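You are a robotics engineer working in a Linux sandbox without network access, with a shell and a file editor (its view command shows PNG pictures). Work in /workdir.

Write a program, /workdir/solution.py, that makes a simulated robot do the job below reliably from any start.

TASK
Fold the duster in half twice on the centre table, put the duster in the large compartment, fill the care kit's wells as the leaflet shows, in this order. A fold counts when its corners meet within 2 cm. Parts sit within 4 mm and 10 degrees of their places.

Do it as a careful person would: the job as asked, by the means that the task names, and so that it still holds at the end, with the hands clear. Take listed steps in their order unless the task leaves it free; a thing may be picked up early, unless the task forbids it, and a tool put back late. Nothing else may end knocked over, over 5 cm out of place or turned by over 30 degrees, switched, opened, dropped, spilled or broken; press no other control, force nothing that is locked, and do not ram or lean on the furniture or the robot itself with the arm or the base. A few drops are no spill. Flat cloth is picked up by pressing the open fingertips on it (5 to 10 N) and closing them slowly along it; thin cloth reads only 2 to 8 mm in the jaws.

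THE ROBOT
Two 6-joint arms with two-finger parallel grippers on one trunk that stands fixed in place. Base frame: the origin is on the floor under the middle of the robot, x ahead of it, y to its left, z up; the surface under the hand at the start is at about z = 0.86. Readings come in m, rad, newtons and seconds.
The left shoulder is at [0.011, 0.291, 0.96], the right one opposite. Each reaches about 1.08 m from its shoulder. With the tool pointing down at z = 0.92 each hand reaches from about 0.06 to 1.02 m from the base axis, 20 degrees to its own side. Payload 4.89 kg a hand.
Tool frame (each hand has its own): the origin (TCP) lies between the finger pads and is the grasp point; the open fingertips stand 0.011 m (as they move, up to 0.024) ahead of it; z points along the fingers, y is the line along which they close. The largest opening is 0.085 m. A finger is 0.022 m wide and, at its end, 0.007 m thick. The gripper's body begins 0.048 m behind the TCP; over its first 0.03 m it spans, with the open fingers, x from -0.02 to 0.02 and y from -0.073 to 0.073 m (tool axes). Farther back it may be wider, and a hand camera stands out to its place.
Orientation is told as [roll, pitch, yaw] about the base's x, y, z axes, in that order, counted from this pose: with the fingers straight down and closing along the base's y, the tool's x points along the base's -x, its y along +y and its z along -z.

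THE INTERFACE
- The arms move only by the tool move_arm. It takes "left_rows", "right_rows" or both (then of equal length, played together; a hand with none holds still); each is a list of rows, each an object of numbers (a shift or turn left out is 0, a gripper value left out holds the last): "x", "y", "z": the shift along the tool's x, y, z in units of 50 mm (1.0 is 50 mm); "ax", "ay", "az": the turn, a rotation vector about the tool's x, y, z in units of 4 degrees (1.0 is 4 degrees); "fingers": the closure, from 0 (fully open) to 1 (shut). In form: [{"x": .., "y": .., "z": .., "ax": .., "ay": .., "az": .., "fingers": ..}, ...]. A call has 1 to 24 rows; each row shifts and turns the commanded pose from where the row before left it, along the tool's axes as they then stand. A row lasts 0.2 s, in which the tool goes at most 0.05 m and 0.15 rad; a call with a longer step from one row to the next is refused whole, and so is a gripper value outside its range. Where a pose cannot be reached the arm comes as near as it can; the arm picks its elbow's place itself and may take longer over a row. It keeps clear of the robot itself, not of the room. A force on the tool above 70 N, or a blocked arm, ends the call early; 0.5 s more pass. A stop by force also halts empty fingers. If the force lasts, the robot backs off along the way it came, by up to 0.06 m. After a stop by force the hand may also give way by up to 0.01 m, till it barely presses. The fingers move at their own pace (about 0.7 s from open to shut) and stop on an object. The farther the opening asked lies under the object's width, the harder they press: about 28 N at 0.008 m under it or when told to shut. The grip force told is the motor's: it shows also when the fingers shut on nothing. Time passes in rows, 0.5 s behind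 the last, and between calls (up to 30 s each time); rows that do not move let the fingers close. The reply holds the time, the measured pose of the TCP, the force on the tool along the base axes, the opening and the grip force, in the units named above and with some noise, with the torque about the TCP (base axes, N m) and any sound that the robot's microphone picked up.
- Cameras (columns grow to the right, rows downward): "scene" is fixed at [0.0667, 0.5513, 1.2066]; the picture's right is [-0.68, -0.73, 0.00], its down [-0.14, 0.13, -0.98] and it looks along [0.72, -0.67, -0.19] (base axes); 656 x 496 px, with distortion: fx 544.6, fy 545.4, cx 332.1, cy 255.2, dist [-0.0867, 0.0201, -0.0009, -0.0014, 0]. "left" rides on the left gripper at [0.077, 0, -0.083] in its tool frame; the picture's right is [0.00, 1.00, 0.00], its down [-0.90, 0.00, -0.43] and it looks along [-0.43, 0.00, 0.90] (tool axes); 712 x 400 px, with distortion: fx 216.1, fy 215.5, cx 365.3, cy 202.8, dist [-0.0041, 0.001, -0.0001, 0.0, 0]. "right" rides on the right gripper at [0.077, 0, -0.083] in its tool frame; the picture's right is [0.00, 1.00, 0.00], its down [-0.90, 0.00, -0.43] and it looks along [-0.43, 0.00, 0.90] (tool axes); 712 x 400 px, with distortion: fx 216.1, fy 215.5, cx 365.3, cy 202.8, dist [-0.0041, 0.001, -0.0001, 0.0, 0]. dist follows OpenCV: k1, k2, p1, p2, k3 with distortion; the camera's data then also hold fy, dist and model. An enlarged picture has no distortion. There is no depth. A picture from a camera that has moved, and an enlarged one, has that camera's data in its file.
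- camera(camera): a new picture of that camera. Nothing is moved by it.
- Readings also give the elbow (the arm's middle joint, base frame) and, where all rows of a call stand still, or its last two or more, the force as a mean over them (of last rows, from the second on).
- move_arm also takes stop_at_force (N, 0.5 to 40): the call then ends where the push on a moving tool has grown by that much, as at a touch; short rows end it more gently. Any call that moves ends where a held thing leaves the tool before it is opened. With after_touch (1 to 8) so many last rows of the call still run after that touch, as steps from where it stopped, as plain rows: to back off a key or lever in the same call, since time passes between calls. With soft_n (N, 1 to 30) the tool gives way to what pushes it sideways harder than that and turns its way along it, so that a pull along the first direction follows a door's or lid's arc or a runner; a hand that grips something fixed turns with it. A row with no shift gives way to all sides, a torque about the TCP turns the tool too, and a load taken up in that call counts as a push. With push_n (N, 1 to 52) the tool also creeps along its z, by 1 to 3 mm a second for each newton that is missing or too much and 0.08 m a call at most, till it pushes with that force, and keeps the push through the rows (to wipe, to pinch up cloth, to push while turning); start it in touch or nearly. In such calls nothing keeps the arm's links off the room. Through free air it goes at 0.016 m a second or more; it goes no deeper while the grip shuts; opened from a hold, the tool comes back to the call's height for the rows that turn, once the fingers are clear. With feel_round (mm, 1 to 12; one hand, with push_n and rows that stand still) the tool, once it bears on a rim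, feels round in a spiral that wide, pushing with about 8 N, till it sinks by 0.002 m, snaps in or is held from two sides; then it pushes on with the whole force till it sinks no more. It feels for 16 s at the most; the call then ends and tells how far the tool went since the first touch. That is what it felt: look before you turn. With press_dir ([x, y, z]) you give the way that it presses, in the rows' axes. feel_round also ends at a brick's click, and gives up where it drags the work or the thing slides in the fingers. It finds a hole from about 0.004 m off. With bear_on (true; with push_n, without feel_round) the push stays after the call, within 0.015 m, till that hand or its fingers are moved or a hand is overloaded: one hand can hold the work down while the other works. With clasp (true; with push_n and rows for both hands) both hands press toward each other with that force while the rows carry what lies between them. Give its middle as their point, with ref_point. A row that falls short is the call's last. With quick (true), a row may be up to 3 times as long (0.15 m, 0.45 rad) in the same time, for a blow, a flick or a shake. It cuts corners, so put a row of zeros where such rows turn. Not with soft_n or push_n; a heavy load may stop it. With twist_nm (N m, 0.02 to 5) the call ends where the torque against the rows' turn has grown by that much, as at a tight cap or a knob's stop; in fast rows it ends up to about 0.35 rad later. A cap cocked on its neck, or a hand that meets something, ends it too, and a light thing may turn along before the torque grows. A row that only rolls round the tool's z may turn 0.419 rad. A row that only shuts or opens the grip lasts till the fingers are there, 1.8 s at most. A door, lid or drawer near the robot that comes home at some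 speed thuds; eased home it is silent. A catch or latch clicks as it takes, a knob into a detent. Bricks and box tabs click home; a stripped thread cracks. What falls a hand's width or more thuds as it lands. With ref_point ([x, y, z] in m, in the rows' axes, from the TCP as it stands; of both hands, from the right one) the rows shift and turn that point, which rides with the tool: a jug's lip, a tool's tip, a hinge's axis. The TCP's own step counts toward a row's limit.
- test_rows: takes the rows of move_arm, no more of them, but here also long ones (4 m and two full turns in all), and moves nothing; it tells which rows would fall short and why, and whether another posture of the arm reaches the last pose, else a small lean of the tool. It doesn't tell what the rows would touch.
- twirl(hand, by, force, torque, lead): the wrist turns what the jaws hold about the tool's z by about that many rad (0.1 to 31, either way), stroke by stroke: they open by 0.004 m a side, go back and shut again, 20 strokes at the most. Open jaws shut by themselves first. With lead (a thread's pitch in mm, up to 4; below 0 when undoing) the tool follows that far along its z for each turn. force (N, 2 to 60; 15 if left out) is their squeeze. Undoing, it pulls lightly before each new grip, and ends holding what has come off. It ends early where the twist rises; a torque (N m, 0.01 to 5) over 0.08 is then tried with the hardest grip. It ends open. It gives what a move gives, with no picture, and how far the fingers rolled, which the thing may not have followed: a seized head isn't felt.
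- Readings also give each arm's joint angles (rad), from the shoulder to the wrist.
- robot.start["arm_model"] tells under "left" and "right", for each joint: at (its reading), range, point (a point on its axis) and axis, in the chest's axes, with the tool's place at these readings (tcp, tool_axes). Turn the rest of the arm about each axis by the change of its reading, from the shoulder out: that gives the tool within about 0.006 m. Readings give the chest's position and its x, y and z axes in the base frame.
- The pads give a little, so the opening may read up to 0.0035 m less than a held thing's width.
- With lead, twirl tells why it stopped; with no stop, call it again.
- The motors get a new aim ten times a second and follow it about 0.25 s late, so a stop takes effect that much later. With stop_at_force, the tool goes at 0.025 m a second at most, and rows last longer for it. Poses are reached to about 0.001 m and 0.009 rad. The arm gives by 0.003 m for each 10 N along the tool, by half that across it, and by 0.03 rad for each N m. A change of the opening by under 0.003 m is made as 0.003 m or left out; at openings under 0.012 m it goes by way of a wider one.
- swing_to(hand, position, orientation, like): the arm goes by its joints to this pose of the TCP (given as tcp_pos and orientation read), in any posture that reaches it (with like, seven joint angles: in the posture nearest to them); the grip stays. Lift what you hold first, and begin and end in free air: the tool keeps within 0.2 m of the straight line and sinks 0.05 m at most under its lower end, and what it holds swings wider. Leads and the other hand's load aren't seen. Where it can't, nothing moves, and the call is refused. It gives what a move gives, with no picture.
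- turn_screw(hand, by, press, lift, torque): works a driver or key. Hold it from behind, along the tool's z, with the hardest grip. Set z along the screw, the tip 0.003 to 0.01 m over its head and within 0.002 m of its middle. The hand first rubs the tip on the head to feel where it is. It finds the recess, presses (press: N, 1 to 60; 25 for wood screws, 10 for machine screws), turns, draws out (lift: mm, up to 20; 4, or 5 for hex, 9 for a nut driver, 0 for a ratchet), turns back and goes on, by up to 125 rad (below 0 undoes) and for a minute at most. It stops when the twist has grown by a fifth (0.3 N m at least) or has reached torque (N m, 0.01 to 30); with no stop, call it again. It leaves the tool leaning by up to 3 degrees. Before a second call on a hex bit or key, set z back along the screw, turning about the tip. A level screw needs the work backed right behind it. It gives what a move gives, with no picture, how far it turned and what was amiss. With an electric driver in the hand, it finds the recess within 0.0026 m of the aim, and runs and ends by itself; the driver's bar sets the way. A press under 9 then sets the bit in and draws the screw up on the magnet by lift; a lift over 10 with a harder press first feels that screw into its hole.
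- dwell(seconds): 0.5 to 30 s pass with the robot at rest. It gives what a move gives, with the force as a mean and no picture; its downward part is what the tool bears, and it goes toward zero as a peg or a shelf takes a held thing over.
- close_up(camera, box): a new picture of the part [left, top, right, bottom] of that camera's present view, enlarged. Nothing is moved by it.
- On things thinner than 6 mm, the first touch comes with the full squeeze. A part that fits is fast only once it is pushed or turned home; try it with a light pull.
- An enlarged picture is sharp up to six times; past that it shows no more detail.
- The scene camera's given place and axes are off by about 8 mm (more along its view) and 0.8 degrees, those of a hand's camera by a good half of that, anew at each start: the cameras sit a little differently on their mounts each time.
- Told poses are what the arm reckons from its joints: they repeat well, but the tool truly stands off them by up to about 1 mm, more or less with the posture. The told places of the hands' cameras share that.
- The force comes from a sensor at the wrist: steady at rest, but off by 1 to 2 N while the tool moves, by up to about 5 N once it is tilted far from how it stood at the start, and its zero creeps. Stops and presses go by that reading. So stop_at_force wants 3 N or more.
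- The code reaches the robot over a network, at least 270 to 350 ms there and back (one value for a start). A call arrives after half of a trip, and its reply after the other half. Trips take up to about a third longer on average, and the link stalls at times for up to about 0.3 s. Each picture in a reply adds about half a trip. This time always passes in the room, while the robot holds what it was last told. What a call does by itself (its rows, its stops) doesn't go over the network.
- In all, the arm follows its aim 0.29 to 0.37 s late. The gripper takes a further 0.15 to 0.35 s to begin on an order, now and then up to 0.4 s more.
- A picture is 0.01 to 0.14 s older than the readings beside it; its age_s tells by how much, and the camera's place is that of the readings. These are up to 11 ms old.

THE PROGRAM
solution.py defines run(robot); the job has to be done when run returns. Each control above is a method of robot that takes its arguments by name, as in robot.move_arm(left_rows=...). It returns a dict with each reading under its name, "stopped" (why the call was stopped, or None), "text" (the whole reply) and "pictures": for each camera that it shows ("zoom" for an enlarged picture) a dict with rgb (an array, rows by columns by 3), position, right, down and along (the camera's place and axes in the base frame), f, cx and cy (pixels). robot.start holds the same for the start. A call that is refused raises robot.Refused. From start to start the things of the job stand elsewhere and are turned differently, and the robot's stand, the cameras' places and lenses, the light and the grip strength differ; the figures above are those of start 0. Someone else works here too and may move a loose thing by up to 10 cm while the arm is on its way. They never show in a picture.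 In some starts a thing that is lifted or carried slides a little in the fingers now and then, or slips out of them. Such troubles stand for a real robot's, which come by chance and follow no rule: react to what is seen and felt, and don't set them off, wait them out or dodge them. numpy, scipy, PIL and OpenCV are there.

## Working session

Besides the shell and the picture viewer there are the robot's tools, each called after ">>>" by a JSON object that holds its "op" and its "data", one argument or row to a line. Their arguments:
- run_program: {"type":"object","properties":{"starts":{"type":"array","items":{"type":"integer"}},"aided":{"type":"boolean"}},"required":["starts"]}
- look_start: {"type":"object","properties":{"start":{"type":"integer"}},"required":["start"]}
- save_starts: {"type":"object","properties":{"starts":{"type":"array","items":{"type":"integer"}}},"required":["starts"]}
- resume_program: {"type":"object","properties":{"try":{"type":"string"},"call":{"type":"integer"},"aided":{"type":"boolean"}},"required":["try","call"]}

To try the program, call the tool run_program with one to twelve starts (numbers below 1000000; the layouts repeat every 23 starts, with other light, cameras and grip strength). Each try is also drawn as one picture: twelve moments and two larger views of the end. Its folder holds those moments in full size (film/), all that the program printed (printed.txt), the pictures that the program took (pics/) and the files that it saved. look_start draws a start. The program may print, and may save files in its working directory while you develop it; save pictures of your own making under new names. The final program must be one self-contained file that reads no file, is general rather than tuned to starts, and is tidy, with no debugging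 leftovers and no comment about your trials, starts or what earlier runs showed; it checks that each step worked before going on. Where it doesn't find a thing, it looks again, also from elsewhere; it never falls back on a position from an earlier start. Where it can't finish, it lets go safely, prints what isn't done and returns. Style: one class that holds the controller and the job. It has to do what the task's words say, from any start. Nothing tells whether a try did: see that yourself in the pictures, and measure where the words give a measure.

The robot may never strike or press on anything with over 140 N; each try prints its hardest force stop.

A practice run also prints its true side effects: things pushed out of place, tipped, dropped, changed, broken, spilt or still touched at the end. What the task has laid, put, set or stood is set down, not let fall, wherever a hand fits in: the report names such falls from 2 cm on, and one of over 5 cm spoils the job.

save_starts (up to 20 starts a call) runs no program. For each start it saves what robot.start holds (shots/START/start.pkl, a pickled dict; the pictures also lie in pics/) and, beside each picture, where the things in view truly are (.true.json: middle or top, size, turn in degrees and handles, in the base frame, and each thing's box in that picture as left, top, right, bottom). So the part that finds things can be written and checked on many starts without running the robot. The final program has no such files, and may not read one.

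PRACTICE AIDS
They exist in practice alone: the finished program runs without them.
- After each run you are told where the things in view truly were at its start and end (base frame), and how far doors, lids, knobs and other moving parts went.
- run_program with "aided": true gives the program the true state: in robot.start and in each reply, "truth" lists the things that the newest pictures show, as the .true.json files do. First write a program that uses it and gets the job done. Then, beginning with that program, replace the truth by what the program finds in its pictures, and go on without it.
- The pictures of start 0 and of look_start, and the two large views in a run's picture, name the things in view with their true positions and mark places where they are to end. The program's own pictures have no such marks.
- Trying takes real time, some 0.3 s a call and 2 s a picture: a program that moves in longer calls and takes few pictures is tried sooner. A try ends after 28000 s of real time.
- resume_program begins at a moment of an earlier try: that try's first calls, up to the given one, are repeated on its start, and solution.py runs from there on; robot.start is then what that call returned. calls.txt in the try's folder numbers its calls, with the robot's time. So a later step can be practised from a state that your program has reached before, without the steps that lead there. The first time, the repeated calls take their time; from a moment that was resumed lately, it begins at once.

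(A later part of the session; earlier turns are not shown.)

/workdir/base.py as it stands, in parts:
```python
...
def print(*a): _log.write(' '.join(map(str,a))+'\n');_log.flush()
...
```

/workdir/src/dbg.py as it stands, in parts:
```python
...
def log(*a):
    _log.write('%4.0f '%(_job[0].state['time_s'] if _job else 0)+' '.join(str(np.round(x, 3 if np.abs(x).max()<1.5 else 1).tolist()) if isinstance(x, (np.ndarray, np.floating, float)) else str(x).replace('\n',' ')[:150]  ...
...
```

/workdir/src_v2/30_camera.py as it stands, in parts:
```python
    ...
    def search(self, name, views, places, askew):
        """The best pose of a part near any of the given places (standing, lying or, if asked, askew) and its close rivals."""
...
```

>>> {"op": "run_program", "data": {
  "starts": [0,1,3,4,5,7,10,11,14,16,17,19],
  "aided": true
}}

```text
start 0: the program ran to its end; ended at 600 s after 217 calls; force stops 0; side effects: none; picture: runs/017_start0/film.png
truly, at the start (base frame, m): duster middle [0.785, 0.208, 0.88], its own corners [[0.81, 0.099, 0.861], [0.827, 0.204, 0.861], [0.791, 0.311, 0.861], [0.749, 0.122, 0.868]], 21% lying open; centre table top [1.015, 0.1, 0.86], turned 90.0 degrees; large compartment top [0.779, -0.161, 0.875], turned -90.0 degrees; polish bottle middle [0.607, -0.033, 0.92], turned 64.0 degrees; fret oil bottle middle [0.626, -0.224, 0.911], turned 81.0 degrees; dusting brush middle [0.584, -0.189, 0.896], turned 15.0 degrees; guitar slide middle [0.687, 0.051, 0.872], turned 0.0 degrees; bridge pin tube middle [0.629, -0.179, 0.895], turned 129.0 degrees; lube stick middle [0.574, -0.296, 0.869], turned 86.0 degrees; pick tin middle [0.633, -0.353, 0.887], turned -90.0 degrees; wax pot middle [0.606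, -0.437, 0.888], turned -54.0 degrees; packing work board middle [0.745, -0.22, 0.865], turned -90.0 degrees; care kit case middle [0.779, -0.22, 0.883], turned -90.0 degrees
truly, at the end (base frame, m): duster middle [0.709, 0.323, 0.869], its own corners [[0.521, 0.321, 0.854], [0.725, 0.345, 0.861], [0.891, 0.371, 0.874], [0.647, 0.306, 0.866]], 39% lying open; centre table top [1.015, 0.1, 0.86], turned 90.0 degrees; large compartment top [0.779, -0.161, 0.875], turned -90.0 degrees; polish bottle middle [0.607, -0.033, 0.92], turned 64.0 degrees; fret oil bottle middle [0.626, -0.224, 0.911], turned 81.0 degrees; dusting brush middle [0.584, -0.189, 0.896], turned 15.0 degrees; guitar slide middle [0.687, 0.051, 0.872], turned 0.0 degrees; bridge pin tube middle [0.629, -0.179, 0.895], turned 129.0 degrees; lube stick middle [0.574, -0.296, 0.869], turned 86.0 degrees; pick tin middle [0.633, -0.353, 0.887], turned -90.0 degrees; gummed tape dispenser middle [0.828, 0.66, 0.951], turned -180.0 degrees; care kit leaflet middle [1.164, 0.072, 0.993], turned -90.0 degrees; packing work board middle [0.745, -0.22, 0.865], turned -90.0 degrees; guitar lead middle [1.122, -0.127, 0.876]; care kit case middle [0.779, -0.22, 0.883], turned -90.0 degrees; guitar b tuning peg middle [1.214, 0.333, 0.898], turned to 0.0 degrees (shut -360.0, open 360.0)
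truly, parts that move: gummed tape dispenser lever turns from 0 (shut) to 40 (open) degrees: -0 at the start, -0 to -0 on the way, -0 at the end; guitar high e tuning peg turns from -360 (shut) to 360 (open) degrees: 0 at the start, 0 to 0 on the way, 0 at the end; guitar b tuning peg turns from -360 (shut) to 360 (open) degrees: 0 at the start, 0 to 0 on the way, 0 at the end; guitar g tuning peg turns from -360 (shut) to 360 (open) degrees: 0 at the start, 0 to 0 on the way, 0 at the end; guitar high e string slides from 0 (shut) to 4 (open) mm: -0 at the start, -0 to -0 on the way, -0 at the end

start 1: the program ran to its end; ended at 618 s after 211 calls; force stops 0; side effects: ck oil on the floor; picture: runs/017_start1/film.png
truly, at the start (base frame, m): duster middle [0.804, 0.313, 0.881], its own corners [[0.822, 0.203, 0.861], [0.844, 0.301, 0.861], [0.805, 0.427, 0.861], [0.772, 0.229, 0.878]], 21% lying open; centre table top [1.115, 0.15, 0.86], turned 90.0 degrees; large compartment top [0.879, -0.111, 0.875], turned -90.0 degrees; polish bottle middle [0.716, -0.038, 0.92], turned -173.0 degrees; fret oil bottle middle [0.788, 0.099, 0.873], turned 1.0 degrees; dusting brush middle [0.712, -0.09, 0.906], turned -180.0 degrees; guitar slide middle [0.707, -0.165, 0.899], turned 19.0 degrees; bridge pin tube middle [0.739, -0.255, 0.895], turned -163.0 degrees; lube stick middle [0.662, -0.124, 0.869], turned 92.0 degrees; pick tin middle [0.681, -0.344, 0.882], turned 60.0 degrees; wax pot middle [0.749, -0.421, 0.875], turned -177.0 degrees; packing work board middle [0.845, -0.17, 0.865], turned -90.0 degrees
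truly, at the end (base frame, m): duster middle [0.846, 0.237, 0.862], its own corners [[0.991, 0.099, 0.863], [0.718, 0.091, 0.875], [0.69, 0.371, 0.874], [0.984, 0.391, 0.867]], 97% lying open; centre table top [1.115, 0.15, 0.86], turned 90.0 degrees; large compartment top [0.879, -0.111, 0.875], turned -90.0 degrees; polish bottle middle [0.716, -0.038, 0.92], turned -173.0 degrees; dusting brush middle [0.712, -0.09, 0.906], turned -180.0 degrees; guitar slide middle [0.707, -0.165, 0.899], turned 19.0 degrees; bridge pin tube middle [0.739, -0.255, 0.895], turned -163.0 degrees; lube stick middle [0.662, -0.124, 0.869], turned 92.0 degrees; pick tin middle [0.681, -0.344, 0.882], turned 60.0 degrees; wax pot middle [0.749, -0.421, 0.875], turned -177.0 degrees; gummed tape dispenser middle [0.928, 0.71, 0.951], turned -180.0 degrees; gummed tape dispenser lever middle [0.991, 0.643, 1.072], turned to -0.0 degrees (shut 0.0, open 40.0); care kit leaflet middle [1.264, 0.122, 0.993], turned -90.0 degrees; packing work board middle [0.845, -0.17, 0.865], turned -90.0 degrees; care kit case middle [0.879, -0.17, 0.883], turned -90.0 degrees; guitar lead middle [1.222, -0.077, 0.876]
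truly, parts that move: gummed tape dispenser lever turns from 0 (shut) to 40 (open) degrees: -0 at the start, -0 to -0 on the way, -0 at the end; guitar high e string slides from 0 (shut) to 4 (open) mm: -0 at the start, -0 to -0 on the way, -0 at the end

start 3: the program ran to its end; ended at 601 s after 209 calls; force stops 0; side effects: none; picture: runs/017_start3/film.png
truly, at the start (base frame, m): duster middle [0.721, 0.187, 0.88], its own corners [[0.745, 0.075, 0.861], [0.758, 0.176, 0.861], [0.703, 0.295, 0.861], [0.69, 0.108, 0.866]], 20% lying open; centre table top [1.015, 0.1, 0.86], turned 90.0 degrees; large compartment top [0.779, -0.161, 0.875], turned -90.0 degrees; polish bottle middle [0.634, -0.091, 0.92], turned -128.0 degrees; fret oil bottle middle [0.583, -0.156, 0.901], turned -32.0 degrees; dusting brush middle [0.648, -0.257, 0.906], turned 173.0 degrees; guitar slide middle [0.689, -0.01, 0.899], turned 139.0 degrees; bridge pin tube middle [0.615, -0.371, 0.895], turned -116.0 degrees; lube stick middle [0.71, -0.454, 0.883], turned -13.0 degrees; pick tin middle [0.628, -0.308, 0.887], turned 108.0 degrees; wax pot middle [0.556, -0.406, 0.875], turned -93.0 degrees; packing work board middle [0.745, -0.22, 0.865], turned -90.0 degrees; care kit case middle [0.779, -0.22, 0.883], turned -90.0 degrees
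truly, at the end (base frame, m): duster middle [0.783, 0.191, 0.871], its own corners [[0.862, 0.04, 0.869], [0.634, 0.122, 0.88], [0.837, 0.254, 0.861], [0.742, 0.253, 0.871]], 43% lying open; centre table top [1.015, 0.1, 0.86], turned 90.0 degrees; large compartment top [0.779, -0.161, 0.875], turned -90.0 degrees; polish bottle middle [0.634, -0.091, 0.92], turned -128.0 degrees; fret oil bottle middle [0.583, -0.156, 0.901], turned -32.0 degrees; dusting brush middle [0.648, -0.257, 0.906], turned 173.0 degrees; guitar slide middle [0.689, -0.01, 0.899], turned 137.0 degrees; bridge pin tube middle [0.615, -0.371, 0.895], turned -116.0 degrees; lube stick middle [0.71, -0.454, 0.883], turned -13.0 degrees; pick tin middle [0.628, -0.308, 0.887], turned 108.0 degrees; wax pot middle [0.556, -0.406, 0.875], turned -93.0 degrees; gummed tape dispenser middle [0.828, 0.66, 0.951], turned -180.0 degrees; gummed tape dispenser lever middle [0.891, 0.592, 1.072], turned to -0.0 degrees (shut 0.0, open 40.0); care kit leaflet middle [1.164, 0.072, 0.993], turned -90.0 degrees; packing work board middle [0.745, -0.22, 0.865], turned -90.0 degrees; guitar lead middle [1.122, -0.127, 0.876]
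truly, parts that move: gummed tape dispenser lever turns from 0 (shut) to 40 (open) degrees: -0 at the start, -0 to -0 on the way, -0 at the end; guitar high e string slides from 0 (shut) to 4 (open) mm: -0 at the start, -0 to -0 on the way, -0 at the end

start 4: the program ran to its end; ended at 692 s after 216 calls; force stops 0; side effects: none; picture: runs/017_start4/film.png
truly, at the start (base frame, m): duster middle [0.703, 0.336, 0.882], its own corners [[0.735, 0.224, 0.861], [0.737, 0.336, 0.861], [0.687, 0.45, 0.861], [0.682, 0.276, 0.877]], 18% lying open; centre table top [1.015, 0.2, 0.86], turned 90.0 degrees; large compartment top [0.779, -0.061, 0.875], turned -90.0 degrees; polish bottle middle [0.618, -0.189, 0.92], turned 168.0 degrees; fret oil bottle middle [0.642, 0.043, 0.911], turned -139.0 degrees; dusting brush middle [0.633, -0.039, 0.906], turned -90.0 degrees; guitar slide middle [0.633, -0.093, 0.899], turned -90.0 degrees; bridge pin tube middle [0.584, -0.041, 0.885], turned -100.0 degrees; lube stick middle [0.586, -0.137, 0.883], turned -4.0 degrees; pick tin middle [0.603, -0.332, 0.887], turned -68.0 degrees; wax pot middle [0.643, -0.138, 0.888], turned -98.0 degrees; care kit case middle [0.779, -0.12, 0.883], turned -90.0 degrees; packing work board middle [0.745, -0.12, 0.865], turned -90.0 degrees
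truly, at the end (base frame, m): duster middle [0.792, 0.241, 0.868], its own corners [[0.82, 0.427, 0.861], [0.736, 0.213, 0.862], [0.776, 0.111, 0.869], [0.669, 0.294, 0.876]], 48% lying open; centre table top [1.015, 0.2, 0.86], turned 90.0 degrees; large compartment top [0.779, -0.061, 0.875], turned -90.0 degrees; polish bottle middle [0.618, -0.189, 0.92], turned 168.0 degrees; fret oil bottle middle [0.642, 0.043, 0.911], turned -139.0 degrees; dusting brush middle [0.633, -0.039, 0.906], turned -90.0 degrees; guitar slide middle [0.633, -0.093, 0.899], turned -90.0 degrees; bridge pin tube middle [0.584, -0.041, 0.885], turned -100.0 degrees; lube stick middle [0.586, -0.137, 0.883], turned -4.0 degrees; pick tin middle [0.603, -0.332, 0.887], turned -68.0 degrees; wax pot middle [0.643, -0.138, 0.888], turned -98.0 degrees; gummed tape dispenser middle [0.828, 0.76, 0.951], turned -180.0 degrees; packing work board middle [0.745, -0.12, 0.865], turned -90.0 degrees; care kit leaflet middle [1.164, 0.172, 0.993], turned -90.0 degrees; care kit case middle [0.779, -0.12, 0.883], turned -90.0 degrees; guitar lead middle [1.122, -0.027, 0.876]
truly, parts that move: gummed tape dispenser lever turns from 0 (shut) to 40 (open) degrees: -0 at the start, -0 to -0 on the way, -0 at the end; guitar g tuning peg turns from -360 (shut) to 360 (open) degrees: 0 at the start, 0 to 0 on the way, 0 at the end; guitar b tuning peg turns from -360 (shut) to 360 (open) degrees: 0 at the start, 0 to 0 on the way, 0 at the end; guitar high e tuning peg turns from -360 (shut) to 360 (open) degrees: 0 at the start, 0 to 0 on the way, 0 at the end

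start 5: the program ran to its end; ended at 641 s after 218 calls; force stops 0; side effects: none; picture: runs/017_start5/film.png
truly, at the start (base frame, m): duster middle [0.758, 0.214, 0.881], its own corners [[0.78, 0.102, 0.861], [0.782, 0.223, 0.861], [0.742, 0.324, 0.861], [0.747, 0.164, 0.88]], 17% lying open; centre table top [1.015, 0.1, 0.86], turned 90.0 degrees; large compartment top [0.779, -0.161, 0.875], turned -90.0 degrees; polish bottle middle [0.686, -0.009, 0.92], turned -47.0 degrees; fret oil bottle middle [0.602, -0.101, 0.911], turned -40.0 degrees; dusting brush middle [0.645, -0.146, 0.906], turned -169.0 degrees; guitar slide middle [0.605, -0.189, 0.899], turned -22.0 degrees; bridge pin tube middle [0.568, -0.272, 0.871], turned -90.0 degrees; lube stick middle [0.69, -0.411, 0.893], turned 40.0 degrees; pick tin middle [0.633, -0.353, 0.887], turned -90.0 degrees; wax pot middle [0.636, -0.48, 0.875], turned -4.0 degrees; packing work board middle [0.745, -0.22, 0.865], turned -90.0 degrees; care kit case middle [0.779, -0.22, 0.883], turned -90.0 degrees
truly, at the end (base frame, m): duster middle [0.74, 0.148, 0.867], its own corners [[0.646, 0.209, 0.861], [0.834, 0.155, 0.87], [0.881, 0.053, 0.862], [0.621, 0.045, 0.872]], 58% lying open; centre table top [1.015, 0.1, 0.86], turned 90.0 degrees; large compartment top [0.779, -0.161, 0.875], turned -90.0 degrees; polish bottle middle [0.686, -0.009, 0.92], turned -47.0 degrees; fret oil bottle middle [0.602, -0.101, 0.911], turned -40.0 degrees; dusting brush middle [0.645, -0.146, 0.906], turned -169.0 degrees; guitar slide middle [0.605, -0.189, 0.899], turned -22.0 degrees; bridge pin tube middle [0.568, -0.272, 0.871], turned -90.0 degrees; lube stick middle [0.69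, -0.411, 0.893], turned 40.0 degrees; pick tin middle [0.633, -0.353, 0.887], turned -90.0 degrees; wax pot middle [0.636, -0.48, 0.875], turned -4.0 degrees; care kit leaflet middle [1.164, 0.072, 0.993], turned -90.0 degrees; packing work board middle [0.745, -0.22, 0.865], turned -90.0 degrees; guitar lead middle [1.122, -0.127, 0.876]; care kit case middle [0.779, -0.22, 0.883], turned -90.0 degrees; guitar high e string middle [1.248, -0.085, 0.921], slid to -0.0 (shut 0.0, open 0.004)
truly, parts that move: gummed tape dispenser lever turns from 0 (shut) to 40 (open) degrees: -0 at the start, -0 to -0 on the way, -0 at the end; guitar high e string slides from 0 (shut) to 4 (open) mm: -0 at the start, -0 to -0 on the way, -0 at the end

start 7: the program ran to its end; ended at 619 s after 229 calls; force stops 0; side effects: none; picture: runs/017_start7/film.png
truly, at the start (base frame, m): duster middle [0.884, 0.284, 0.883], its own corners [[0.87, 0.176, 0.861], [0.928, 0.256, 0.861], [0.911, 0.379, 0.861], [0.819, 0.235, 0.861]], 18% lying open; centre table top [1.115, 0.15, 0.86], turned 90.0 degrees; large compartment top [0.879, -0.111, 0.875], turned -90.0 degrees; polish bottle middle [0.733, 0.026, 0.92], turned -90.0 degrees; fret oil bottle middle [0.681, -0.196, 0.901], turned -124.0 degrees; dusting brush middle [0.711, -0.076, 0.906], turned 20.0 degrees; guitar slide middle [0.729, -0.309, 0.899], turned 88.0 degrees; bridge pin tube middle [0.719, -0.034, 0.895], turned 0.0 degrees; lube stick middle [0.775, -0.382, 0.893], turned 38.0 degrees; pick tin middle [0.733, -0.26, 0.887], turned -114.0 degrees; wax pot middle [0.679, -0.363, 0.875], turned -92.0 degrees
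truly, at the end (base frame, m): duster middle [0.888, 0.442, 0.875], its own corners [[0.86, 0.435, 0.861], [0.845, 0.36, 0.863], [0.836, 0.388, 0.861], [0.82, 0.424, 0.861]], 18% lying open; centre table top [1.115, 0.15, 0.86], turned 90.0 degrees; large compartment top [0.879, -0.111, 0.875], turned -90.0 degrees; polish bottle middle [1.127, 0.085, 0.877], turned -3.0 degrees; fret oil bottle middle [0.681, -0.196, 0.901], turned -124.0 degrees; dusting brush middle [0.711, -0.076, 0.906], turned 20.0 degrees; guitar slide middle [0.729, -0.309, 0.899], turned 88.0 degrees; bridge pin tube middle [0.719, -0.034, 0.895], turned 0.0 degrees; lube stick middle [0.775, -0.382, 0.893], turned 38.0 degrees; pick tin middle [0.733, -0.26, 0.887], turned -114.0 degrees; wax pot middle [0.679, -0.363, 0.875], turned -92.0 degrees; gummed tape dispenser lever middle [0.991, 0.642, 1.072], turned to -0.0 degrees (shut 0.0, open 40.0)
truly, parts that move: gummed tape dispenser lever turns from 0 (shut) to 40 (open) degrees: -0 at the start, -0 to -0 on the way, -0 at the end; guitar high e string slides from 0 (shut) to 4 (open) mm: -0 at the start, -0 to -0 on the way, -0 at the end

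start 10: the program ran to its end; ended at 634 s after 213 calls; force stops 0; side effects: none; picture: runs/017_start10/film.png
truly, at the start (base frame, m): duster middle [0.768, 0.151, 0.88], its own corners [[0.771, 0.037, 0.861], [0.812, 0.13, 0.861], [0.779, 0.263, 0.861], [0.719, 0.065, 0.87]], 23% lying open; centre table top [1.015, 0.0, 0.86], turned 90.0 degrees; large compartment top [0.779, -0.261, 0.875], turned -90.0 degrees; polish bottle middle [0.65, -0.117, 0.92], turned 81.0 degrees; fret oil bottle middle [0.618, -0.353, 0.911], turned 161.0 degrees; dusting brush middle [0.633, -0.239, 0.906], turned -90.0 degrees; guitar slide middle [0.729, -0.122, 0.899], turned -103.0 degrees; bridge pin tube middle [0.585, -0.266, 0.885], turned 97.0 degrees; lube stick middle [0.602, -0.426, 0.893], turned 23.0 degrees; pick tin middle [0.707, -0.53, 0.887], turned 145.0 degrees; wax pot middle [0.636, -0.577, 0.875], turned 6.0 degrees; packing work board middle [0.745, -0.32, 0.865], turned -90.0 degrees; care kit case middle [0.779, -0.32, 0.883], turned -90.0 degrees
truly, at the end (base frame, m): duster middle [0.776, 0.102, 0.863], its own corners [[0.666, -0.047, 0.861], [0.869, -0.028, 0.875], [0.873, 0.248, 0.868], [0.641, 0.236, 0.874]], 86% lying open; centre table top [1.015, 0.0, 0.86], turned 90.0 degrees; large compartment top [0.779, -0.261, 0.875], turned -90.0 degrees; polish bottle middle [0.94, 0.187, 0.877], turned 39.0 degrees; fret oil bottle middle [0.618, -0.353, 0.911], turned 161.0 degrees; dusting brush middle [0.633, -0.239, 0.906], turned -90.0 degrees; guitar slide middle [0.729, -0.122, 0.899], turned -103.0 degrees; bridge pin tube middle [0.585, -0.266, 0.885], turned 97.0 degrees; lube stick middle [0.602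, -0.426, 0.893], turned 24.0 degrees; pick tin middle [0.707, -0.53, 0.887], turned 145.0 degrees; wax pot middle [0.636, -0.577, 0.875], turned 6.0 degrees; gummed tape dispenser middle [0.828, 0.56, 0.951], turned -180.0 degrees; gummed tape dispenser lever middle [0.891, 0.492, 1.072], turned to -0.0 degrees (shut 0.0, open 40.0); care kit leaflet middle [1.164, -0.028, 0.993], turned -90.0 degrees; packing work board middle [0.745, -0.32, 0.865], turned -90.0 degrees; guitar lead middle [1.122, -0.227, 0.876]
truly, parts that move: gummed tape dispenser lever turns from 0 (shut) to 40 (open) degrees: -0 at the start, -0 to -0 on the way, -0 at the end; guitar high e tuning peg turns from -360 (shut) to 360 (open) degrees: 0 at the start, 0 to 0 on the way, 0 at the end

start 11: the program ran to its end; ended at 770 s after 299 calls; force stops 0; side effects: ck duster on the floor; picture: runs/017_start11/film.png
truly, at the start (base frame, m): duster middle [0.774, 0.129, 0.88], its own corners [[0.857, 0.042, 0.861], [0.834, 0.152, 0.861], [0.751, 0.226, 0.861], [0.748, 0.028, 0.875]], 24% lying open; centre table top [1.065, 0.0, 0.86], turned 90.0 degrees; large compartment top [0.829, -0.261, 0.875], turned -90.0 degrees; polish bottle middle [0.756, -0.116, 0.92], turned 59.0 degrees; fret oil bottle middle [0.653, -0.127, 0.911], turned 9.0 degrees; dusting brush middle [0.688, -0.175, 0.906], turned -85.0 degrees; guitar slide middle [0.648, -0.28, 0.899], turned 91.0 degrees; bridge pin tube middle [0.687, -0.334, 0.895], turned 147.0 degrees; lube stick middle [0.759, -0.517, 0.893], turned -149.0 degrees; pick tin middle [0.677, -0.48, 0.887], turned -171.0 degrees; wax pot middle [0.696, -0.541, 0.888], turned 132.0 degrees; packing work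 board middle [0.795, -0.32, 0.865], turned -90.0 degrees; care kit case middle [0.829, -0.32, 0.883], turned -90.0 degrees
truly, at the end (base frame, m): duster middle [0.573, 0.03, 0.014], its own corners [[0.655, 0.088, 0.01], [0.655, 0.069, 0.001], [0.447, 0.046, 0.001], [0.548, -0.101, 0.005]], 28% lying open; centre table top [1.065, 0.0, 0.86], turned 90.0 degrees; large compartment top [0.829, -0.261, 0.875], turned -90.0 degrees; polish bottle middle [0.995, 0.216, 0.877], turned 44.0 degrees; fret oil bottle middle [0.653, -0.127, 0.911], turned 9.0 degrees; dusting brush middle [0.688, -0.175, 0.906], turned -85.0 degrees; guitar slide middle [0.648, -0.28, 0.899], turned 91.0 degrees; bridge pin tube middle [0.687, -0.334, 0.895], turned 147.0 degrees; lube stick middle [0.759, -0.517, 0.893], turned -149.0 degrees; pick tin middle [0.677, -0.48, 0.887], turned -171.0 degrees; wax pot middle [0.696, -0.541, 0.888], turned 132.0 degrees; gummed tape dispenser lever middle [0.941, 0.492, 1.072], turned to -0.0 degrees (shut 0.0, open 40.0); gummed tape dispenser middle [0.878, 0.56, 0.951], turned -180.0 degrees
truly, parts that move: gummed tape dispenser lever turns from 0 (shut) to 40 (open) degrees: -0 at the start, -0 to -0 on the way, -0 at the end; guitar g tuning peg turns from -360 (shut) to 360 (open) degrees: 0 at the start, 0 to 0 on the way, 0 at the end; guitar high e string slides from 0 (shut) to 4 (open) mm: -0 at the start, -0 to -0 on the way, -0 at the end

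start 14: the program ran to its end; ended at 651 s after 218 calls; force stops 0; side effects: none; picture: runs/017_start14/film.png
truly, at the start (base frame, m): duster middle [0.717, 0.29, 0.882], its own corners [[0.744, 0.181, 0.861], [0.764, 0.294, 0.861], [0.689, 0.392, 0.861], [0.705, 0.203, 0.866]], 19% lying open; centre table top [1.065, 0.2, 0.86], turned 90.0 degrees; large compartment top [0.829, -0.061, 0.875], turned -90.0 degrees; polish bottle middle [0.683, 0.076, 0.92], turned -90.0 degrees; fret oil bottle middle [0.76, 0.144, 0.873], turned 5.0 degrees; dusting brush middle [0.653, -0.046, 0.906], turned 82.0 degrees; guitar slide middle [0.683, -0.093, 0.899], turned -90.0 degrees; bridge pin tube middle [0.683, -0.146, 0.895], turned -90.0 degrees; lube stick middle [0.664, 0.007, 0.893], turned 167.0 degrees; pick tin middle [0.61, -0.298, 0.878], turned 87.0 degrees; wax pot middle [0.777, -0.316, 0.888], turned -88.0 degrees; packing work board middle [0.795, -0.12, 0.865], turned -90.0 degrees; care kit case middle [0.829, -0.12, 0.883], turned -90.0 degrees
truly, at the end (base frame, m): duster middle [0.749, 0.261, 0.864], its own corners [[0.897, 0.196, 0.861], [0.615, 0.215, 0.874], [0.611, 0.188, 0.861], [0.889, 0.188, 0.861]], 50% lying open; centre table top [1.065, 0.2, 0.86], turned 90.0 degrees; large compartment top [0.829, -0.061, 0.875], turned -90.0 degrees; polish bottle middle [0.676, 0.087, 0.887], turned 144.0 degrees; fret oil bottle middle [0.77, 0.147, 0.873], turned -154.0 degrees; dusting brush middle [0.653, -0.046, 0.906], turned 82.0 degrees; guitar slide middle [0.683, -0.093, 0.899], turned -90.0 degrees; bridge pin tube middle [0.683, -0.146, 0.895], turned -90.0 degrees; lube stick middle [0.664,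 0.007, 0.893], turned 167.0 degrees; pick tin middle [0.61, -0.298, 0.878], turned 87.0 degrees; wax pot middle [0.777, -0.316, 0.888], turned -88.0 degrees; care kit leaflet middle [1.214, 0.172, 0.993], turned -90.0 degrees; gummed tape dispenser middle [0.878, 0.76, 0.951], turned -180.0 degrees; gummed tape dispenser lever middle [0.941, 0.692, 1.072], turned to -0.0 degrees (shut 0.0, open 40.0)
truly, parts that move: gummed tape dispenser lever turns from 0 (shut) to 40 (open) degrees: -0 at the start, -0 to -0 on the way, -0 at the end; guitar high e tuning peg turns from -360 (shut) to 360 (open) degrees: 0 at the start, 0 to 0 on the way, 0 at the end; guitar high e string slides from 0 (shut) to 4 (open) mm: -0 at the start, -0 to -0 on the way, -0 at the end

start 16: the program ran to its end; ended at 594 s after 206 calls; force stops 1, the hardest at 70 N; side effects: none; picture: runs/017_start16/film.png
truly, at the start (base frame, m): duster middle [0.778, 0.281, 0.881], its own corners [[0.826, 0.176, 0.861], [0.818, 0.289, 0.861], [0.737, 0.382, 0.861], [0.752, 0.192, 0.861]], 20% lying open; centre table top [1.065, 0.2, 0.86], turned 90.0 degrees; large compartment top [0.829, -0.061, 0.875], turned -90.0 degrees; polish bottle middle [0.751, 0.087, 0.92], turned -71.0 degrees; fret oil bottle middle [0.649, -0.26, 0.911], turned -75.0 degrees; dusting brush middle [0.655, -0.318, 0.906], turned 55.0 degrees; guitar slide middle [0.655, -0.048, 0.899], turned -151.0 degrees; bridge pin tube middle [0.635, 0.049, 0.885], turned 69.0 degrees; lube stick middle [0.636, -0.154, 0.883], turned -159.0 degrees; pick tin middle [0.633, -0.204, 0.882], turned 81.0 degrees; wax pot middle [0.738, -0.336, 0.888], turned 171.0 degrees; packing work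 board middle [0.795, -0.12, 0.865], turned -90.0 degrees; care kit case middle [0.829, -0.12, 0.883], turned -90.0 degrees
truly, at the end (base frame, m): duster middle [0.742, 0.191, 0.868], its own corners [[0.633, 0.174, 0.861], [0.676, 0.279, 0.869], [0.701, 0.301, 0.866], [0.654, 0.168, 0.869]], 33% lying open; centre table top [1.065, 0.2, 0.86], turned 90.0 degrees; large compartment top [0.829, -0.061, 0.875], turned -90.0 degrees; polish bottle middle [1.075, 0.235, 0.877], turned 14.0 degrees; fret oil bottle middle [0.649, -0.26, 0.911], turned -75.0 degrees; dusting brush middle [0.655, -0.318, 0.906], turned 55.0 degrees; guitar slide middle [0.655, -0.048, 0.899], turned -151.0 degrees; bridge pin tube middle [0.635, 0.049, 0.885], turned 69.0 degrees; lube stick middle [0.636, -0.154, 0.883], turned -159.0 degrees; pick tin middle [0.633, -0.204, 0.882], turned 81.0 degrees; wax pot middle [0.738, -0.336, 0.888], turned 171.0 degrees; packing work board middle [0.795, -0.12, 0.865], turned -90.0 degrees; care kit case middle [0.829, -0.12, 0.883], turned -90.0 degrees; care kit leaflet middle [1.214, 0.172, 0.993], turned -90.0 degrees; guitar lead middle [1.172, -0.027, 0.876]; gummed tape dispenser middle [0.878, 0.76, 0.951], turned -180.0 degrees
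truly, parts that move: gummed tape dispenser lever turns from 0 (shut) to 40 (open) degrees: -0 at the start, -0 to -0 on the way, -0 at the end; guitar high e string slides from 0 (shut) to 4 (open) mm: -0 at the start, -0 to -0 on the way, -0 at the end

start 17: the program ran to its end; ended at 640 s after 213 calls; force stops 0; side effects: none; picture: runs/017_start17/film.png
truly, at the start (base frame, m): duster middle [0.701, 0.211, 0.881], its own corners [[0.729, 0.1, 0.861], [0.75, 0.205, 0.861], [0.69, 0.314, 0.861], [0.686, 0.153, 0.861]], 20% lying open; centre table top [1.015, 0.1, 0.86], turned 90.0 degrees; large compartment top [0.779, -0.161, 0.875], turned -90.0 degrees; polish bottle middle [0.648, -0.016, 0.92], turned 94.0 degrees; fret oil bottle middle [0.715, -0.005, 0.911], turned 65.0 degrees; dusting brush middle [0.641, -0.124, 0.906], turned -7.0 degrees; guitar slide middle [0.636, -0.184, 0.899], turned -131.0 degrees; bridge pin tube middle [0.69, -0.435, 0.895], turned 3.0 degrees; lube stick middle [0.645, -0.077, 0.893], turned -120.0 degrees; pick tin middle [0.632, -0.324, 0.887], turned 124.0 degrees; wax pot middle [0.553, -0.245, 0.875], turned 79.0 degrees; packing work board middle [0.745, -0.22, 0.865], turned -90.0 degrees; care kit case middle [0.779, -0.22, 0.883], turned -90.0 degrees
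truly, at the end (base frame, m): duster middle [0.75, 0.182, 0.862], its own corners [[0.614, 0.025, 0.861], [0.904, 0.055, 0.861], [0.877, 0.343, 0.861], [0.6, 0.301, 0.873]], 95% lying open; centre table top [1.015, 0.1, 0.86], turned 90.0 degrees; large compartment top [0.779, -0.161, 0.875], turned -90.0 degrees; polish bottle middle [0.614, -0.074, 0.887], turned 162.0 degrees; fret oil bottle middle [0.652, 0.017, 0.873], turned 94.0 degrees; dusting brush middle [0.654, -0.169, 0.892], turned 17.0 degrees; guitar slide middle [0.636, -0.185, 0.899], turned -131.0 degrees; bridge pin tube middle [0.689, -0.468, 0.871], turned 0.0 degrees; lube stick middle [0.657, -0.102, 0.879], turned 157.0 degrees; pick tin middle [0.632, -0.324, 0.887], turned 124.0 degrees; wax pot middle [0.553, -0.245, 0.875], turned 79.0 degrees; gummed tape dispenser middle [0.828, 0.66, 0.951], turned -180.0 degrees; care kit leaflet middle [1.164, 0.072, 0.993], turned -90.0 degrees; gummed tape dispenser lever middle [0.891, 0.593, 1.072], turned to -0.0 degrees (shut 0.0, open 40.0); packing work board middle [0.745, -0.22, 0.865], turned -90.0 degrees; guitar lead middle [1.122, -0.127, 0.876]
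truly, parts that move: gummed tape dispenser lever turns from 0 (shut) to 40 (open) degrees: -0 at the start, -0 to -0 on the way, -0 at the end; guitar high e string slides from 0 (shut) to 4 (open) mm: -0 at the start, -0 to -0 on the way, -0 at the end

start 19: the program ran to its end; ended at 579 s after 204 calls; force stops 1, the hardest at 70 N; side effects: none; picture: runs/017_start19/film.png
truly, at the start (base frame, m): duster middle [0.786, 0.226, 0.881], its own corners [[0.79, 0.109, 0.861], [0.829, 0.205, 0.861], [0.794, 0.331, 0.861], [0.755, 0.161, 0.878]], 22% lying open; centre table top [1.115, 0.1, 0.86], turned 90.0 degrees; large compartment top [0.879, -0.161, 0.875], turned -90.0 degrees; polish bottle middle [0.733, -0.024, 0.92], turned -90.0 degrees; fret oil bottle middle [0.723, -0.071, 0.911], turned 88.0 degrees; dusting brush middle [0.81, -0.012, 0.906], turned -137.0 degrees; guitar slide middle [0.721, -0.306, 0.899], turned 98.0 degrees; bridge pin tube middle [0.749, -0.204, 0.895], turned -9.0 degrees; lube stick middle [0.687, -0.421, 0.883], turned -115.0 degrees; pick tin middle [0.816, -0.436, 0.887], turned 132.0 degrees; wax pot middle [0.726, -0.482, 0.875], turned 176.0 degrees; packing work board middle [0.845, -0.22, 0.865], turned -90.0 degrees; care kit case middle [0.879, -0.22, 0.883], turned -90.0 degrees
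truly, at the end (base frame, m): duster middle [0.879, 0.2, 0.865], its own corners [[0.978, 0.051, 0.863], [0.982, 0.341, 0.863], [0.762, 0.345, 0.866], [0.778, 0.056, 0.865]], 82% lying open; centre table top [1.115, 0.1, 0.86], turned 90.0 degrees; large compartment top [0.879, -0.161, 0.875], turned -90.0 degrees; polish bottle middle [0.845, 0.055, 0.877], turned 166.0 degrees; fret oil bottle middle [0.723, -0.071, 0.911], turned 88.0 degrees; dusting brush middle [0.892, 0.116, 0.871], turned 7.0 degrees; guitar slide middle [0.721, -0.306, 0.899], turned 98.0 degrees; bridge pin tube middle [0.749, -0.204, 0.895], turned -9.0 degrees; pick tin middle [0.816, -0.436, 0.887], turned 132.0 degrees; gummed tape dispenser middle [0.928, 0.66, 0.951], turned -180.0 degrees; care kit leaflet middle [1.264, 0.072, 0.993], turned -90.0 degrees; packing work board middle [0.845, -0.22, 0.865], turned -90.0 degrees; care kit case middle [0.879, -0.22, 0.883], turned -90.0 degrees; guitar lead middle [1.222, -0.127, 0.876]; guitar b tuning peg middle [1.314, 0.334, 0.898], turned to 0.0 degrees (shut -360.0, open 360.0); guitar g tuning peg middle [1.314, 0.286, 0.898], turned to 0.0 degrees (shut -360.0, open 360.0)
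truly, parts that move: gummed tape dispenser lever turns from 0 (shut) to 40 (open) degrees: -0 at the start, -0 to -0 on the way, -0 at the end; guitar b tuning peg turns from -360 (shut) to 360 (open) degrees: 0 at the start, 0 to 0 on the way, 0 at the end; guitar g tuning peg turns from -360 (shut) to 360 (open) degrees: 0 at the start, 0 to 0 on the way, 0 at the end; guitar high e string slides from 0 (shut) to 4 (open) mm: -0 at the start, -0 to -0 on the way, -0 at the end
```

```bash
cd /workdir && cat > fs.py <<'EOF'
# fold statistics from logs
import sys,re,glob,numpy as np
for f in sorted(glob.glob('runs/%s_start*/log.txt'%sys.argv[1]),key=lambda f:int(re.search(r'start(\d+)',f)[1])):
    o=[];pend=None;w=''
    for l in open(f):
        t=l.split()
        if len(t)<2:continue
        C=np.array([list(map(int,m)) for m in re.findall(r'\((-?\d+),(-?\d+),(-?\d+)\)',l)][:4])
        def gaps(k):
            D=np.linalg.norm(C[:,None]-C,axis=-1)
            if k=='1':return '%d/%d'%min(((D[0,1],D[2,3]),(D[0,3],D[1,2])),key=max)
            return '%d'%D.max()
        if t[1]=='SPREAD':o.append('s' if t[2]=='tips' else 'S' if t[3]=='True' else 'e')
        elif t[1]=='FOLD':pend=t[2];o.append('\n   F%s@%s %s'%(pend,t[0],l[l.index('side')+5:l.index('span')].replace(' ','')))
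        elif t[1]=='STOW':pend='2';o.append('\n   STOW')
        elif t[1]=='lifted' and pend:o.append('w'+re.search(r'w (\[.*?\])',l)[1].replace(' ',''))
        elif t[1] in('hang','down') and pend:o.append(t[1][0]+':'+gaps(pend))
        elif t[1]=='SEEN' and pend:o.append('=> '+gaps(pend)+' (%s %s %s)'%tuple(t[3:6]));pend=None
        elif t[1] in('STOWED','END'):o.append(t[1]+' '+gaps('2'))
        elif t[1]=='TROUBLE':o.append('!'+' '.join(t[2:])[:40])
        elif t[1]=='STOP':o.append('~' if 'left the' in l else '^')
    print(f.split('/')[1],' '.join(o))
EOF
python3 fs.py 017
```

```text
017_start0 s S S S S S ~ e S e S 
   F1@446 [-142,149,148,-112] w[2.4,2.4] h:21/35 d:9/36 => 9/35 (0.55 0.299 0.180) e e s
017_start1 s e S 
   F1@195 [-75,-77,132,134] w[0.0,2.4] => 209/165 (0.79 0.308 0.254) 
   F1@222 [-77,-32,132,133] w[0.0,2.4] => 209/137 (0.75 0.307 0.253) S 
   F1@290 [149,146,-93,-88] w[2.4,2.4] h:25/31 d:26/35 => 26/34 (0.50 0.311 0.152) 
   F2@333 [147,-148,-153,141] w[3.5,2.4] h:79 d:102 => 101 (0.31 0.193 0.178) s s e S 
   F1@549 [-148,137,149,-144] w[0.0,2.4] => 281/253 (0.93 0.307 0.291) S
017_start3 s s e e 
   F1@221 [-132,42,147,-149] w[2.4,2.4] h:17/15 d:39/13 => 38/13 (0.55 0.310 0.170) 
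   F2@268 [-140,-150,140,153] w[2.4,3.2] h:84 d:87 => 88 (0.32 0.191 0.172) s s s S 
   F1@457 [-135,147,146,-137] w[2.4,2.4] h:14/34 d:18/27 => 18/27 (0.52 0.306 0.157) 
   F2@493 [-148,-141,152,132] ~ w[2.4,0.0] => 280 (0.48 0.288 0.159) S ~ s
017_start4 s e s s e s s e ~ s e e e s s
017_start5 s s s s S s e S S 
   F1@443 [-137,148,143,-136] w[2.3,2.3] h:32/25 d:10/10 => 10/11 (0.58 0.325 0.177) e ~ s s e
017_start7 s S 
   F1@144 [-135,149,144,-98] w[0.0,2.4] => 276/232 (0.83 0.302 0.280) 
   F1@171 [-129,148,143,-87] w[0.0,4.3] => 284/202 (0.80 0.300 0.285) S 
   F1@248 [147,-130,-145,142] w[0.0,2.4] => 278/235 (0.92 0.304 0.295) S 
   F1@323 [-146,-135,156,138] w[1.9,2.4] h:38/27 d:27/25 => 28/26 (0.48 0.297 0.151) 
   F2@368 [-141,126,145,-129] w[5.6,1.9] h:29 d:29 => 28 (0.27 0.164 0.160) s !the duster lies out of the hands' reach !the duster lies out of the hands' reach !the duster lies out of the hands' reach !the duster lies out of the hands' reach !the duster lies out of the hands' reach !the duster lies out of the hands' reach !the duster lies out of the hands' reach !the duster lies out of the hands' reach !the duster lies out of the hands' reach !the duster lies out of the hands' reach !the duster lies out of the hands' reach !the duster lies out of the hands' reach !the duster lies out of the hands' reach !the duster lies out of the hands' reach
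017_start10 s e e e S 
   F1@289 [-137,142,146,-137] w[2.4,2.4] h:36/19 d:28/6 => 29/7 (0.53 0.310 0.157) 
   F2@326 [152,134,-150,-143] w[2.4,2.4] h:98 d:104 => 105 (0.32 0.195 0.181) s s s S s 
   F1@572 [-99,127,132,-126] w[0.0,2.4] => 225/219 (0.84 0.313 0.260) S
017_start11 s e S 
   F1@189 [145,-139,-134,147] ~ w[0.0,2.3] => 240/283 (0.93 0.306 0.297) S 
   F1@267 [-146,145,147,-138] w[2.3,2.0] h:10/18 d:7/8 => 7/8 (0.52 0.312 0.157) 
   F2@304 [151,146,-151,-144] w[5.6,3.3] h:25 d:33 => 32 (0.29 0.171 0.163) s s s s s ~ s ~ !the duster was not found !the duster was not found !the duster was not found !the duster lies out of the hands' reach !the duster lies out of the hands' reach !the duster lies out of the hands' reach !the duster was not found !the duster was not found !the duster lies out of the hands' reach
017_start14 s e e s e e ~ S e 
   F1@420 [148,152,-137,-142] w[0.0,2.5] => 251/285 (0.93 0.303 0.300) S e S S 
   F1@613 [145,157,-136,-147] w[2.2,2.5] h:23/19 d:11/30
017_start16 s S e s e s e e 
   F1@401 [148,-137,-124,143] ^ !the arm was stopped: stopped in row 15 ( => 287/268 (0.94 0.301 0.300) S 
   F1@458 [-136,149,148,-122] w[0.0,2.3] => 286/229 (0.92 0.302 0.297) 
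   F1@490 [-136,150,148,-81] w[0.001,0.001] => 280/237 (0.92 0.303 0.295) 
   F1@518 [-131,149,147,-90] w[2.0,3.1] h:14/48 d:41/68 => 39/66 (0.53 0.304 0.161) 
   F2@558 [140,145,-150,-150] w[6.2,2.3] h:129 d:144
017_start17 s s e ~ s s s e 
   F1@362 [-146,-141,144,147] ~ w[26.5,2.5] h:28/244 d:108/241 => 108/240 (0.38 0.277 0.166) 
   F2@401 [-105,-88,138,-102] ~ w[0.0,2.5] => 232 (0.35 0.253 0.166) S e e s S
017_start19 s S 
   F1@151 [149,147,-98,-98] w[0.0,2.4] => 247/194 (0.83 0.304 0.271) 
   F1@179 [150,146,-47,-97] w[2.1,0.0] => 207/208 (0.80 0.310 0.239) S 
   F1@248 [-98,-124,148,149] w[0.0,2.4] => 224/228 (0.81 0.304 0.251) S 
   F1@324 [150,149,-94,-98] w[2.4,2.4] h:18/32 d:29/38 => 30/38 (0.53 0.313 0.157) 
   F2@367 [146,-147,-152,146] ^ !the arms were stopped: stopped in row 3  => 300 (0.50 0.309 0.164) S S S S S
```

```bash
cd /workdir && for s in 7 11; do grep -A7 -E "FOLD" runs/017_start$s/log.txt | grep -v -E "opened|creases|^--" | cut -c1-200 | head -42; done; cat cv.py
```

```text
 144 FOLD 1 1.239 (-1, -1) away [-0.01, -1.0, 0.0] line [0.144, 0.99, 0.0] side [-135, 149, 144, -98] span 256
 153 pressed 0.87 (347,37,1) (65,72,3) (112,362,2) (347,297,1) | tips (217,66,6) (250,315,1) w [38.9, 37.9] F [[-3, -2, 9], [-1, 0, 8]]
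 157 shut 0.82 (354,39,1) (83,70,3) (128,361,2) (350,294,1) | tips (217,68,5) (250,315,2) w [0.0, 2.4] F 
 158 lifted 0.82 (356,41,1) (81,72,3) (130,362,2) (352,292,1) | tips (217,68,30) (250,315,27) w [0.0, 2.4] F 
 171 SEEN 0 0.83 0.302 0.280 0.83 (356,41,1) (81,72,3) (130,362,1) (352,292,1) | tips (-205,-410,286) (140,270,361) w [85.2, 85.2] F 
 171 FOLD 1 1.192 (-1, -1) away [-0.01, -1.0, 0.0] line [0.152, 0.988, 0.0] side [-129, 148, 143, -87] span 251
 182 pressed 0.83 (357,41,1) (81,72,3) (130,362,1) (355,293,1) | tips (231,67,6) (267,310,1) w [38.4, 38.4] F [[-2, -1, 9], [0, 0, 8]]
 190 shut 0.78 (378,52,1) (98,70,3) (144,360,2) (329,308,3) | tips (231,68,5) (267,311,2) w [0.0, 4.8] F 
 192 lifted 0.79 (380,53,1) (97,72,3) (148,362,2) (339,305,1) | tips (232,68,30) (267,310,28) w [0.0, 4.3] F 
 204 SEEN 0 0.80 0.300 0.285 0.8 (381,53,1) (97,72,3) (147,361,1) (342,307,1) | tips (-203,-412,288) (142,271,362) w [85.2, 85.2] F 
 204 SPREAD edge True 0.372 0.322 (1, -1) c1:18 c2:17 span 263
 248 FOLD 1 1.454 (-1, -1) away [-0.01, -1.0, 0.0] line [-0.023, 1.0, 0.0] side [147, -130, -145, 142] span 264
 259 pressed 0.98 (86,44,11) (364,52,18) (371,342,8) (84,332,1) | tips (235,64,8) (226,324,1) w [38.9, 38.4] F [[-2, 1, 7], [0, 0, 8]]
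 267 shut 0.92 (106,43,11) (380,71,18) (352,359,8) (101,334,1) | tips (236,66,5) (227,324,2) w [0.0, 5.3] F 
 270 lifted 0.9 (105,47,11) (382,76,18) (346,365,8) (114,337,1) | tips (236,66,30) (226,324,27) w [0.0, 2.4] F 
 282 SEEN 0 0.92 0.304 0.295 0.91 (105,47,11) (382,76,18) (347,364,8) (113,337,1) | tips (-204,-413,284) (140,271,362) w [85.2, 85.2] F 
 282 SPREAD edge True 0.308 0.29 (1, -1) c0:16 c3:16 span 265
 323 FOLD 1 1.137 (1, -1) away [0.01, 1.0, 0.0] line [0.999, -0.051, 0.0] side [-146, -135, 156, 138] span 246
 335 pressed 0.95 (347,51,1) (86,78,1) (78,367,5) (354,335,11) | tips (97,210,6) (344,197,3) w [38.9, 38.4] F [[-2, 1, 4], [-2, 1, 6]]
 344 shut 0.85 (348,67,1) (100,103,1) (80,363,4) (357,320,11) | tips (98,210,6) (344,197,5) w [5.3, 4.8] F 
 346 lifted 0.82 (345,69,1) (102,102,1) (79,354,5) (355,312,11) | tips (98,209,31) (343,198,29) w [1.9, 2.4] F 
 351 hang 0.11 (295,-21,39) (24,-2,54) (7,-4,32) (280,11,54) | tips (39,-8,171) (283,-11,175) w [1.9, 2.4] F 
 356 down 0.46 (291,85,1) (23,117,3) (3,101,7) (279,110,1) | tips (40,222,14) (287,219,14) w [1.9, 2.4] F [[1, 1, 0], [-2, -1, 0]]
 368 SEEN 1 0.48 0.297 0.151 0.48 (289,85,1) (23,117,3) (3,100,7) (278,111,1) | tips (-202,-413,286) (142,269,361) w [85.2, 84.8] F 
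 368 FOLD 2 0.358 (-1, 1) away [1.0, -0.01, 0.0] line [0.047, 0.999, 0.0] side [-141, 126, 145, -129] span 109
 380 pressed 0.49 (289,86,1) (23,117,3) (3,100,6) (278,111,1) | tips (151,118,5) (154,224,0) w [45.6, 45.1] F [[-2, 0, 8], [-1, 0, 8]]
 392 shut 0.44 (268,88,1) (42,115,2) (21,99,6) (265,117,1) | tips (151,119,6) (154,224,3) w [7.2, 7.6] F 
 394 lifted 0.41 (259,87,1) (48,113,2) (27,97,6) (261,120,1) | tips (151,119,30) (153,224,29) w [5.6, 1.9] F 
 398 hang 0.09 (-5,25,45) (-19,46,59) (-24,27,37) (-18,49,43) | tips (-17,49,172) (-16,158,170) w [5.6, 1.9] F 
 404 down 0.24 (103,28,3) (97,45,5) (82,31,9) (85,50,9) | tips (212,46,15) (215,155,15) w [5.6, 1.9] F [[-1, 3, 0], [0, 0, 3]]
 415 SEEN 2 0.27 0.164 0.160 0.27 (102,28,3) (97,45,5) (82,31,8) (84,49,8) | tips (-206,-411,284) (140,269,362) w [85.2, 85.2] F 
 189 FOLD 1 0.3 (1, -1) away [1.0, -0.021, 0.0] line [0.014, 1.0, 0.0] side [145, -139, -134, 147] span 265
 201 pressed 0.97 (79,355,6) (362,338,14) (353,46,15) (73,63,1) | tips (219,67,14) (223,334,0) w [38.9, 38.3] F [[1, -1, 7], [-1, 1, 9]]
 211 shut 0.93 (100,369,7) (345,342,15) (345,47,16) (65,76,1) | tips (218,68,20) (224,334,2) w [0.0, 2.3] F 
 212 STOP stopped in row 3 (right hand): the held thing left the tool; the commanded pose is now the measured one [] [(0.764, 1.9), (0.693, -1.62)]
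 212 lifted 0.91 (103,371,7) (341,345,15) (345,51,16) (64,80,1) | tips (218,67,44) (224,334,26) w [0.0, 2.3] F 
 225 SEEN 0 0.93 0.306 0.297 0.91 (103,371,7) (342,345,15) (345,51,16) (63,80,1) | tips (-142,-258,286) (178,304,361) w [85.1, 85.1] F 
 267 FOLD 1 0.301 (1, -1) away [1.0, -0.021, 0.0] line [-0.045, 0.999, 0.0] side [-146, 145, 147, -138] span 265
 278 pressed 1.0 (349,339,1) (58,326,1) (69,31,1) (354,47,14) | tips (216,55,0) (203,320,0) w [38.0, 38.0] F [[0, -1, 8], [-1, 0, 8]]
 282 shut 0.9 (333,343,1) (76,328,1) (86,30,1) (338,48,14) | tips (216,55,1) (204,320,2) w [2.3, 2.0] F 
 284 lifted 0.87 (330,343,1) (79,328,1) (90,32,1) (336,48,14) | tips (216,55,26) (203,320,27) w [2.3, 2.0] F 
 288 hang 0.11 (8,334,39) (4,327,45) (-5,33,42) (11,40,47) | tips (-14,51,170) (-8,316,170) w [2.3, 2.0] F 
 294 down 0.49 (99,331,2) (94,326,1) (89,29,1) (94,36,1) | tips (215,47,12) (222,312,12) w [2.3, 2.0] F [[0, -1, 0], [0, 0, -1]]
 304 SEEN 1 0.52 0.312 0.157 0.51 (99,331,3) (94,326,1) (89,29,1) (94,36,1) | tips (-141,-258,286) (179,305,361) w [85.1, 84.8] F 
 304 FOLD 2 0.496 (-1, 1) away [0.322, -0.947, 0.0] line [1.0, -0.014, 0.0] side [151, 146, -151, -144] span 111
 318 pressed 0.49 (103,330,3) (98,324,1) (91,30,1) (97,36,1) | tips (110,181,2) (214,179,2) w [45.2, 45.2] F [[-1, -1, 8], [0, 0, 8]]
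 327 shut 0.43 (111,313,3) (103,308,1) (91,47,1) (101,51,1) | tips (109,181,6) (214,180,4) w [7.3, 3.3] F 
 328 lifted 0.42 (103,306,3) (96,300,1) (91,51,1) (101,55,1) | tips (109,180,31) (214,180,28) w [5.6, 3.3] F 
 332 hang 0.07 (24,274,34) (19,264,44) (18,263,38) (42,269,34) | tips (36,265,172) (141,301,171) w [5.6, 3.3] F 
 337 down 0.26 (59,170,7) (48,157,2) (50,156,2) (77,173,3) | tips (110,47,15) (215,82,15) w [5.9, 3.3] F [[2, -1, 1], [0, 0, 0]]
 348 SEEN 2 0.29 0.171 0.163 0.28 (58,170,6) (48,157,2) (50,156,2) (76,173,2) | tips (-140,-259,285) (179,304,361) w [85.1, 85.1] F 
# montage of the duster's plan views: cv.py run starts...
from rp import *
import os
ims=[];N=int(os.environ.get('N',6));K=int(os.environ.get('SKIP',0))
for s in sys.argv[2:]:
    row=[]
    for r in [r for r in recs(f'{sys.argv[1]}_start{s}') if r['by'][0]=='see_duster'][K:K+N]:
        j,v=load(r);near,far,right,left=j.zone
        d=j.duster_in(v,(near+.002,far,right-.04,left))
        if d is None:continue
        H=sorted((j.edge_holds(d) if d['area']>.33*DUSTER**2 else [])+j.tip_holds(d),key=lambda h:-h['worth'])
        t=tr(r,'duster');im=paint(j,d,t and t['own_corners'],H[0] if H else None)[:400,:470].copy()
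        row.append(text(im,'%s t%d %.2f'%(s,r['t'],d['area']/DUSTER**2)))
    ims+=row+[np.zeros((9,9,3),np.uint8)]*(N-len(row))
mont('a',ims,N,float(os.environ.get('SC',0.62)))
```

```bash
cd /workdir && N=6 SC=0.7 python3 cv.py 017 7 11 19 1
```

```text
(no output)
```

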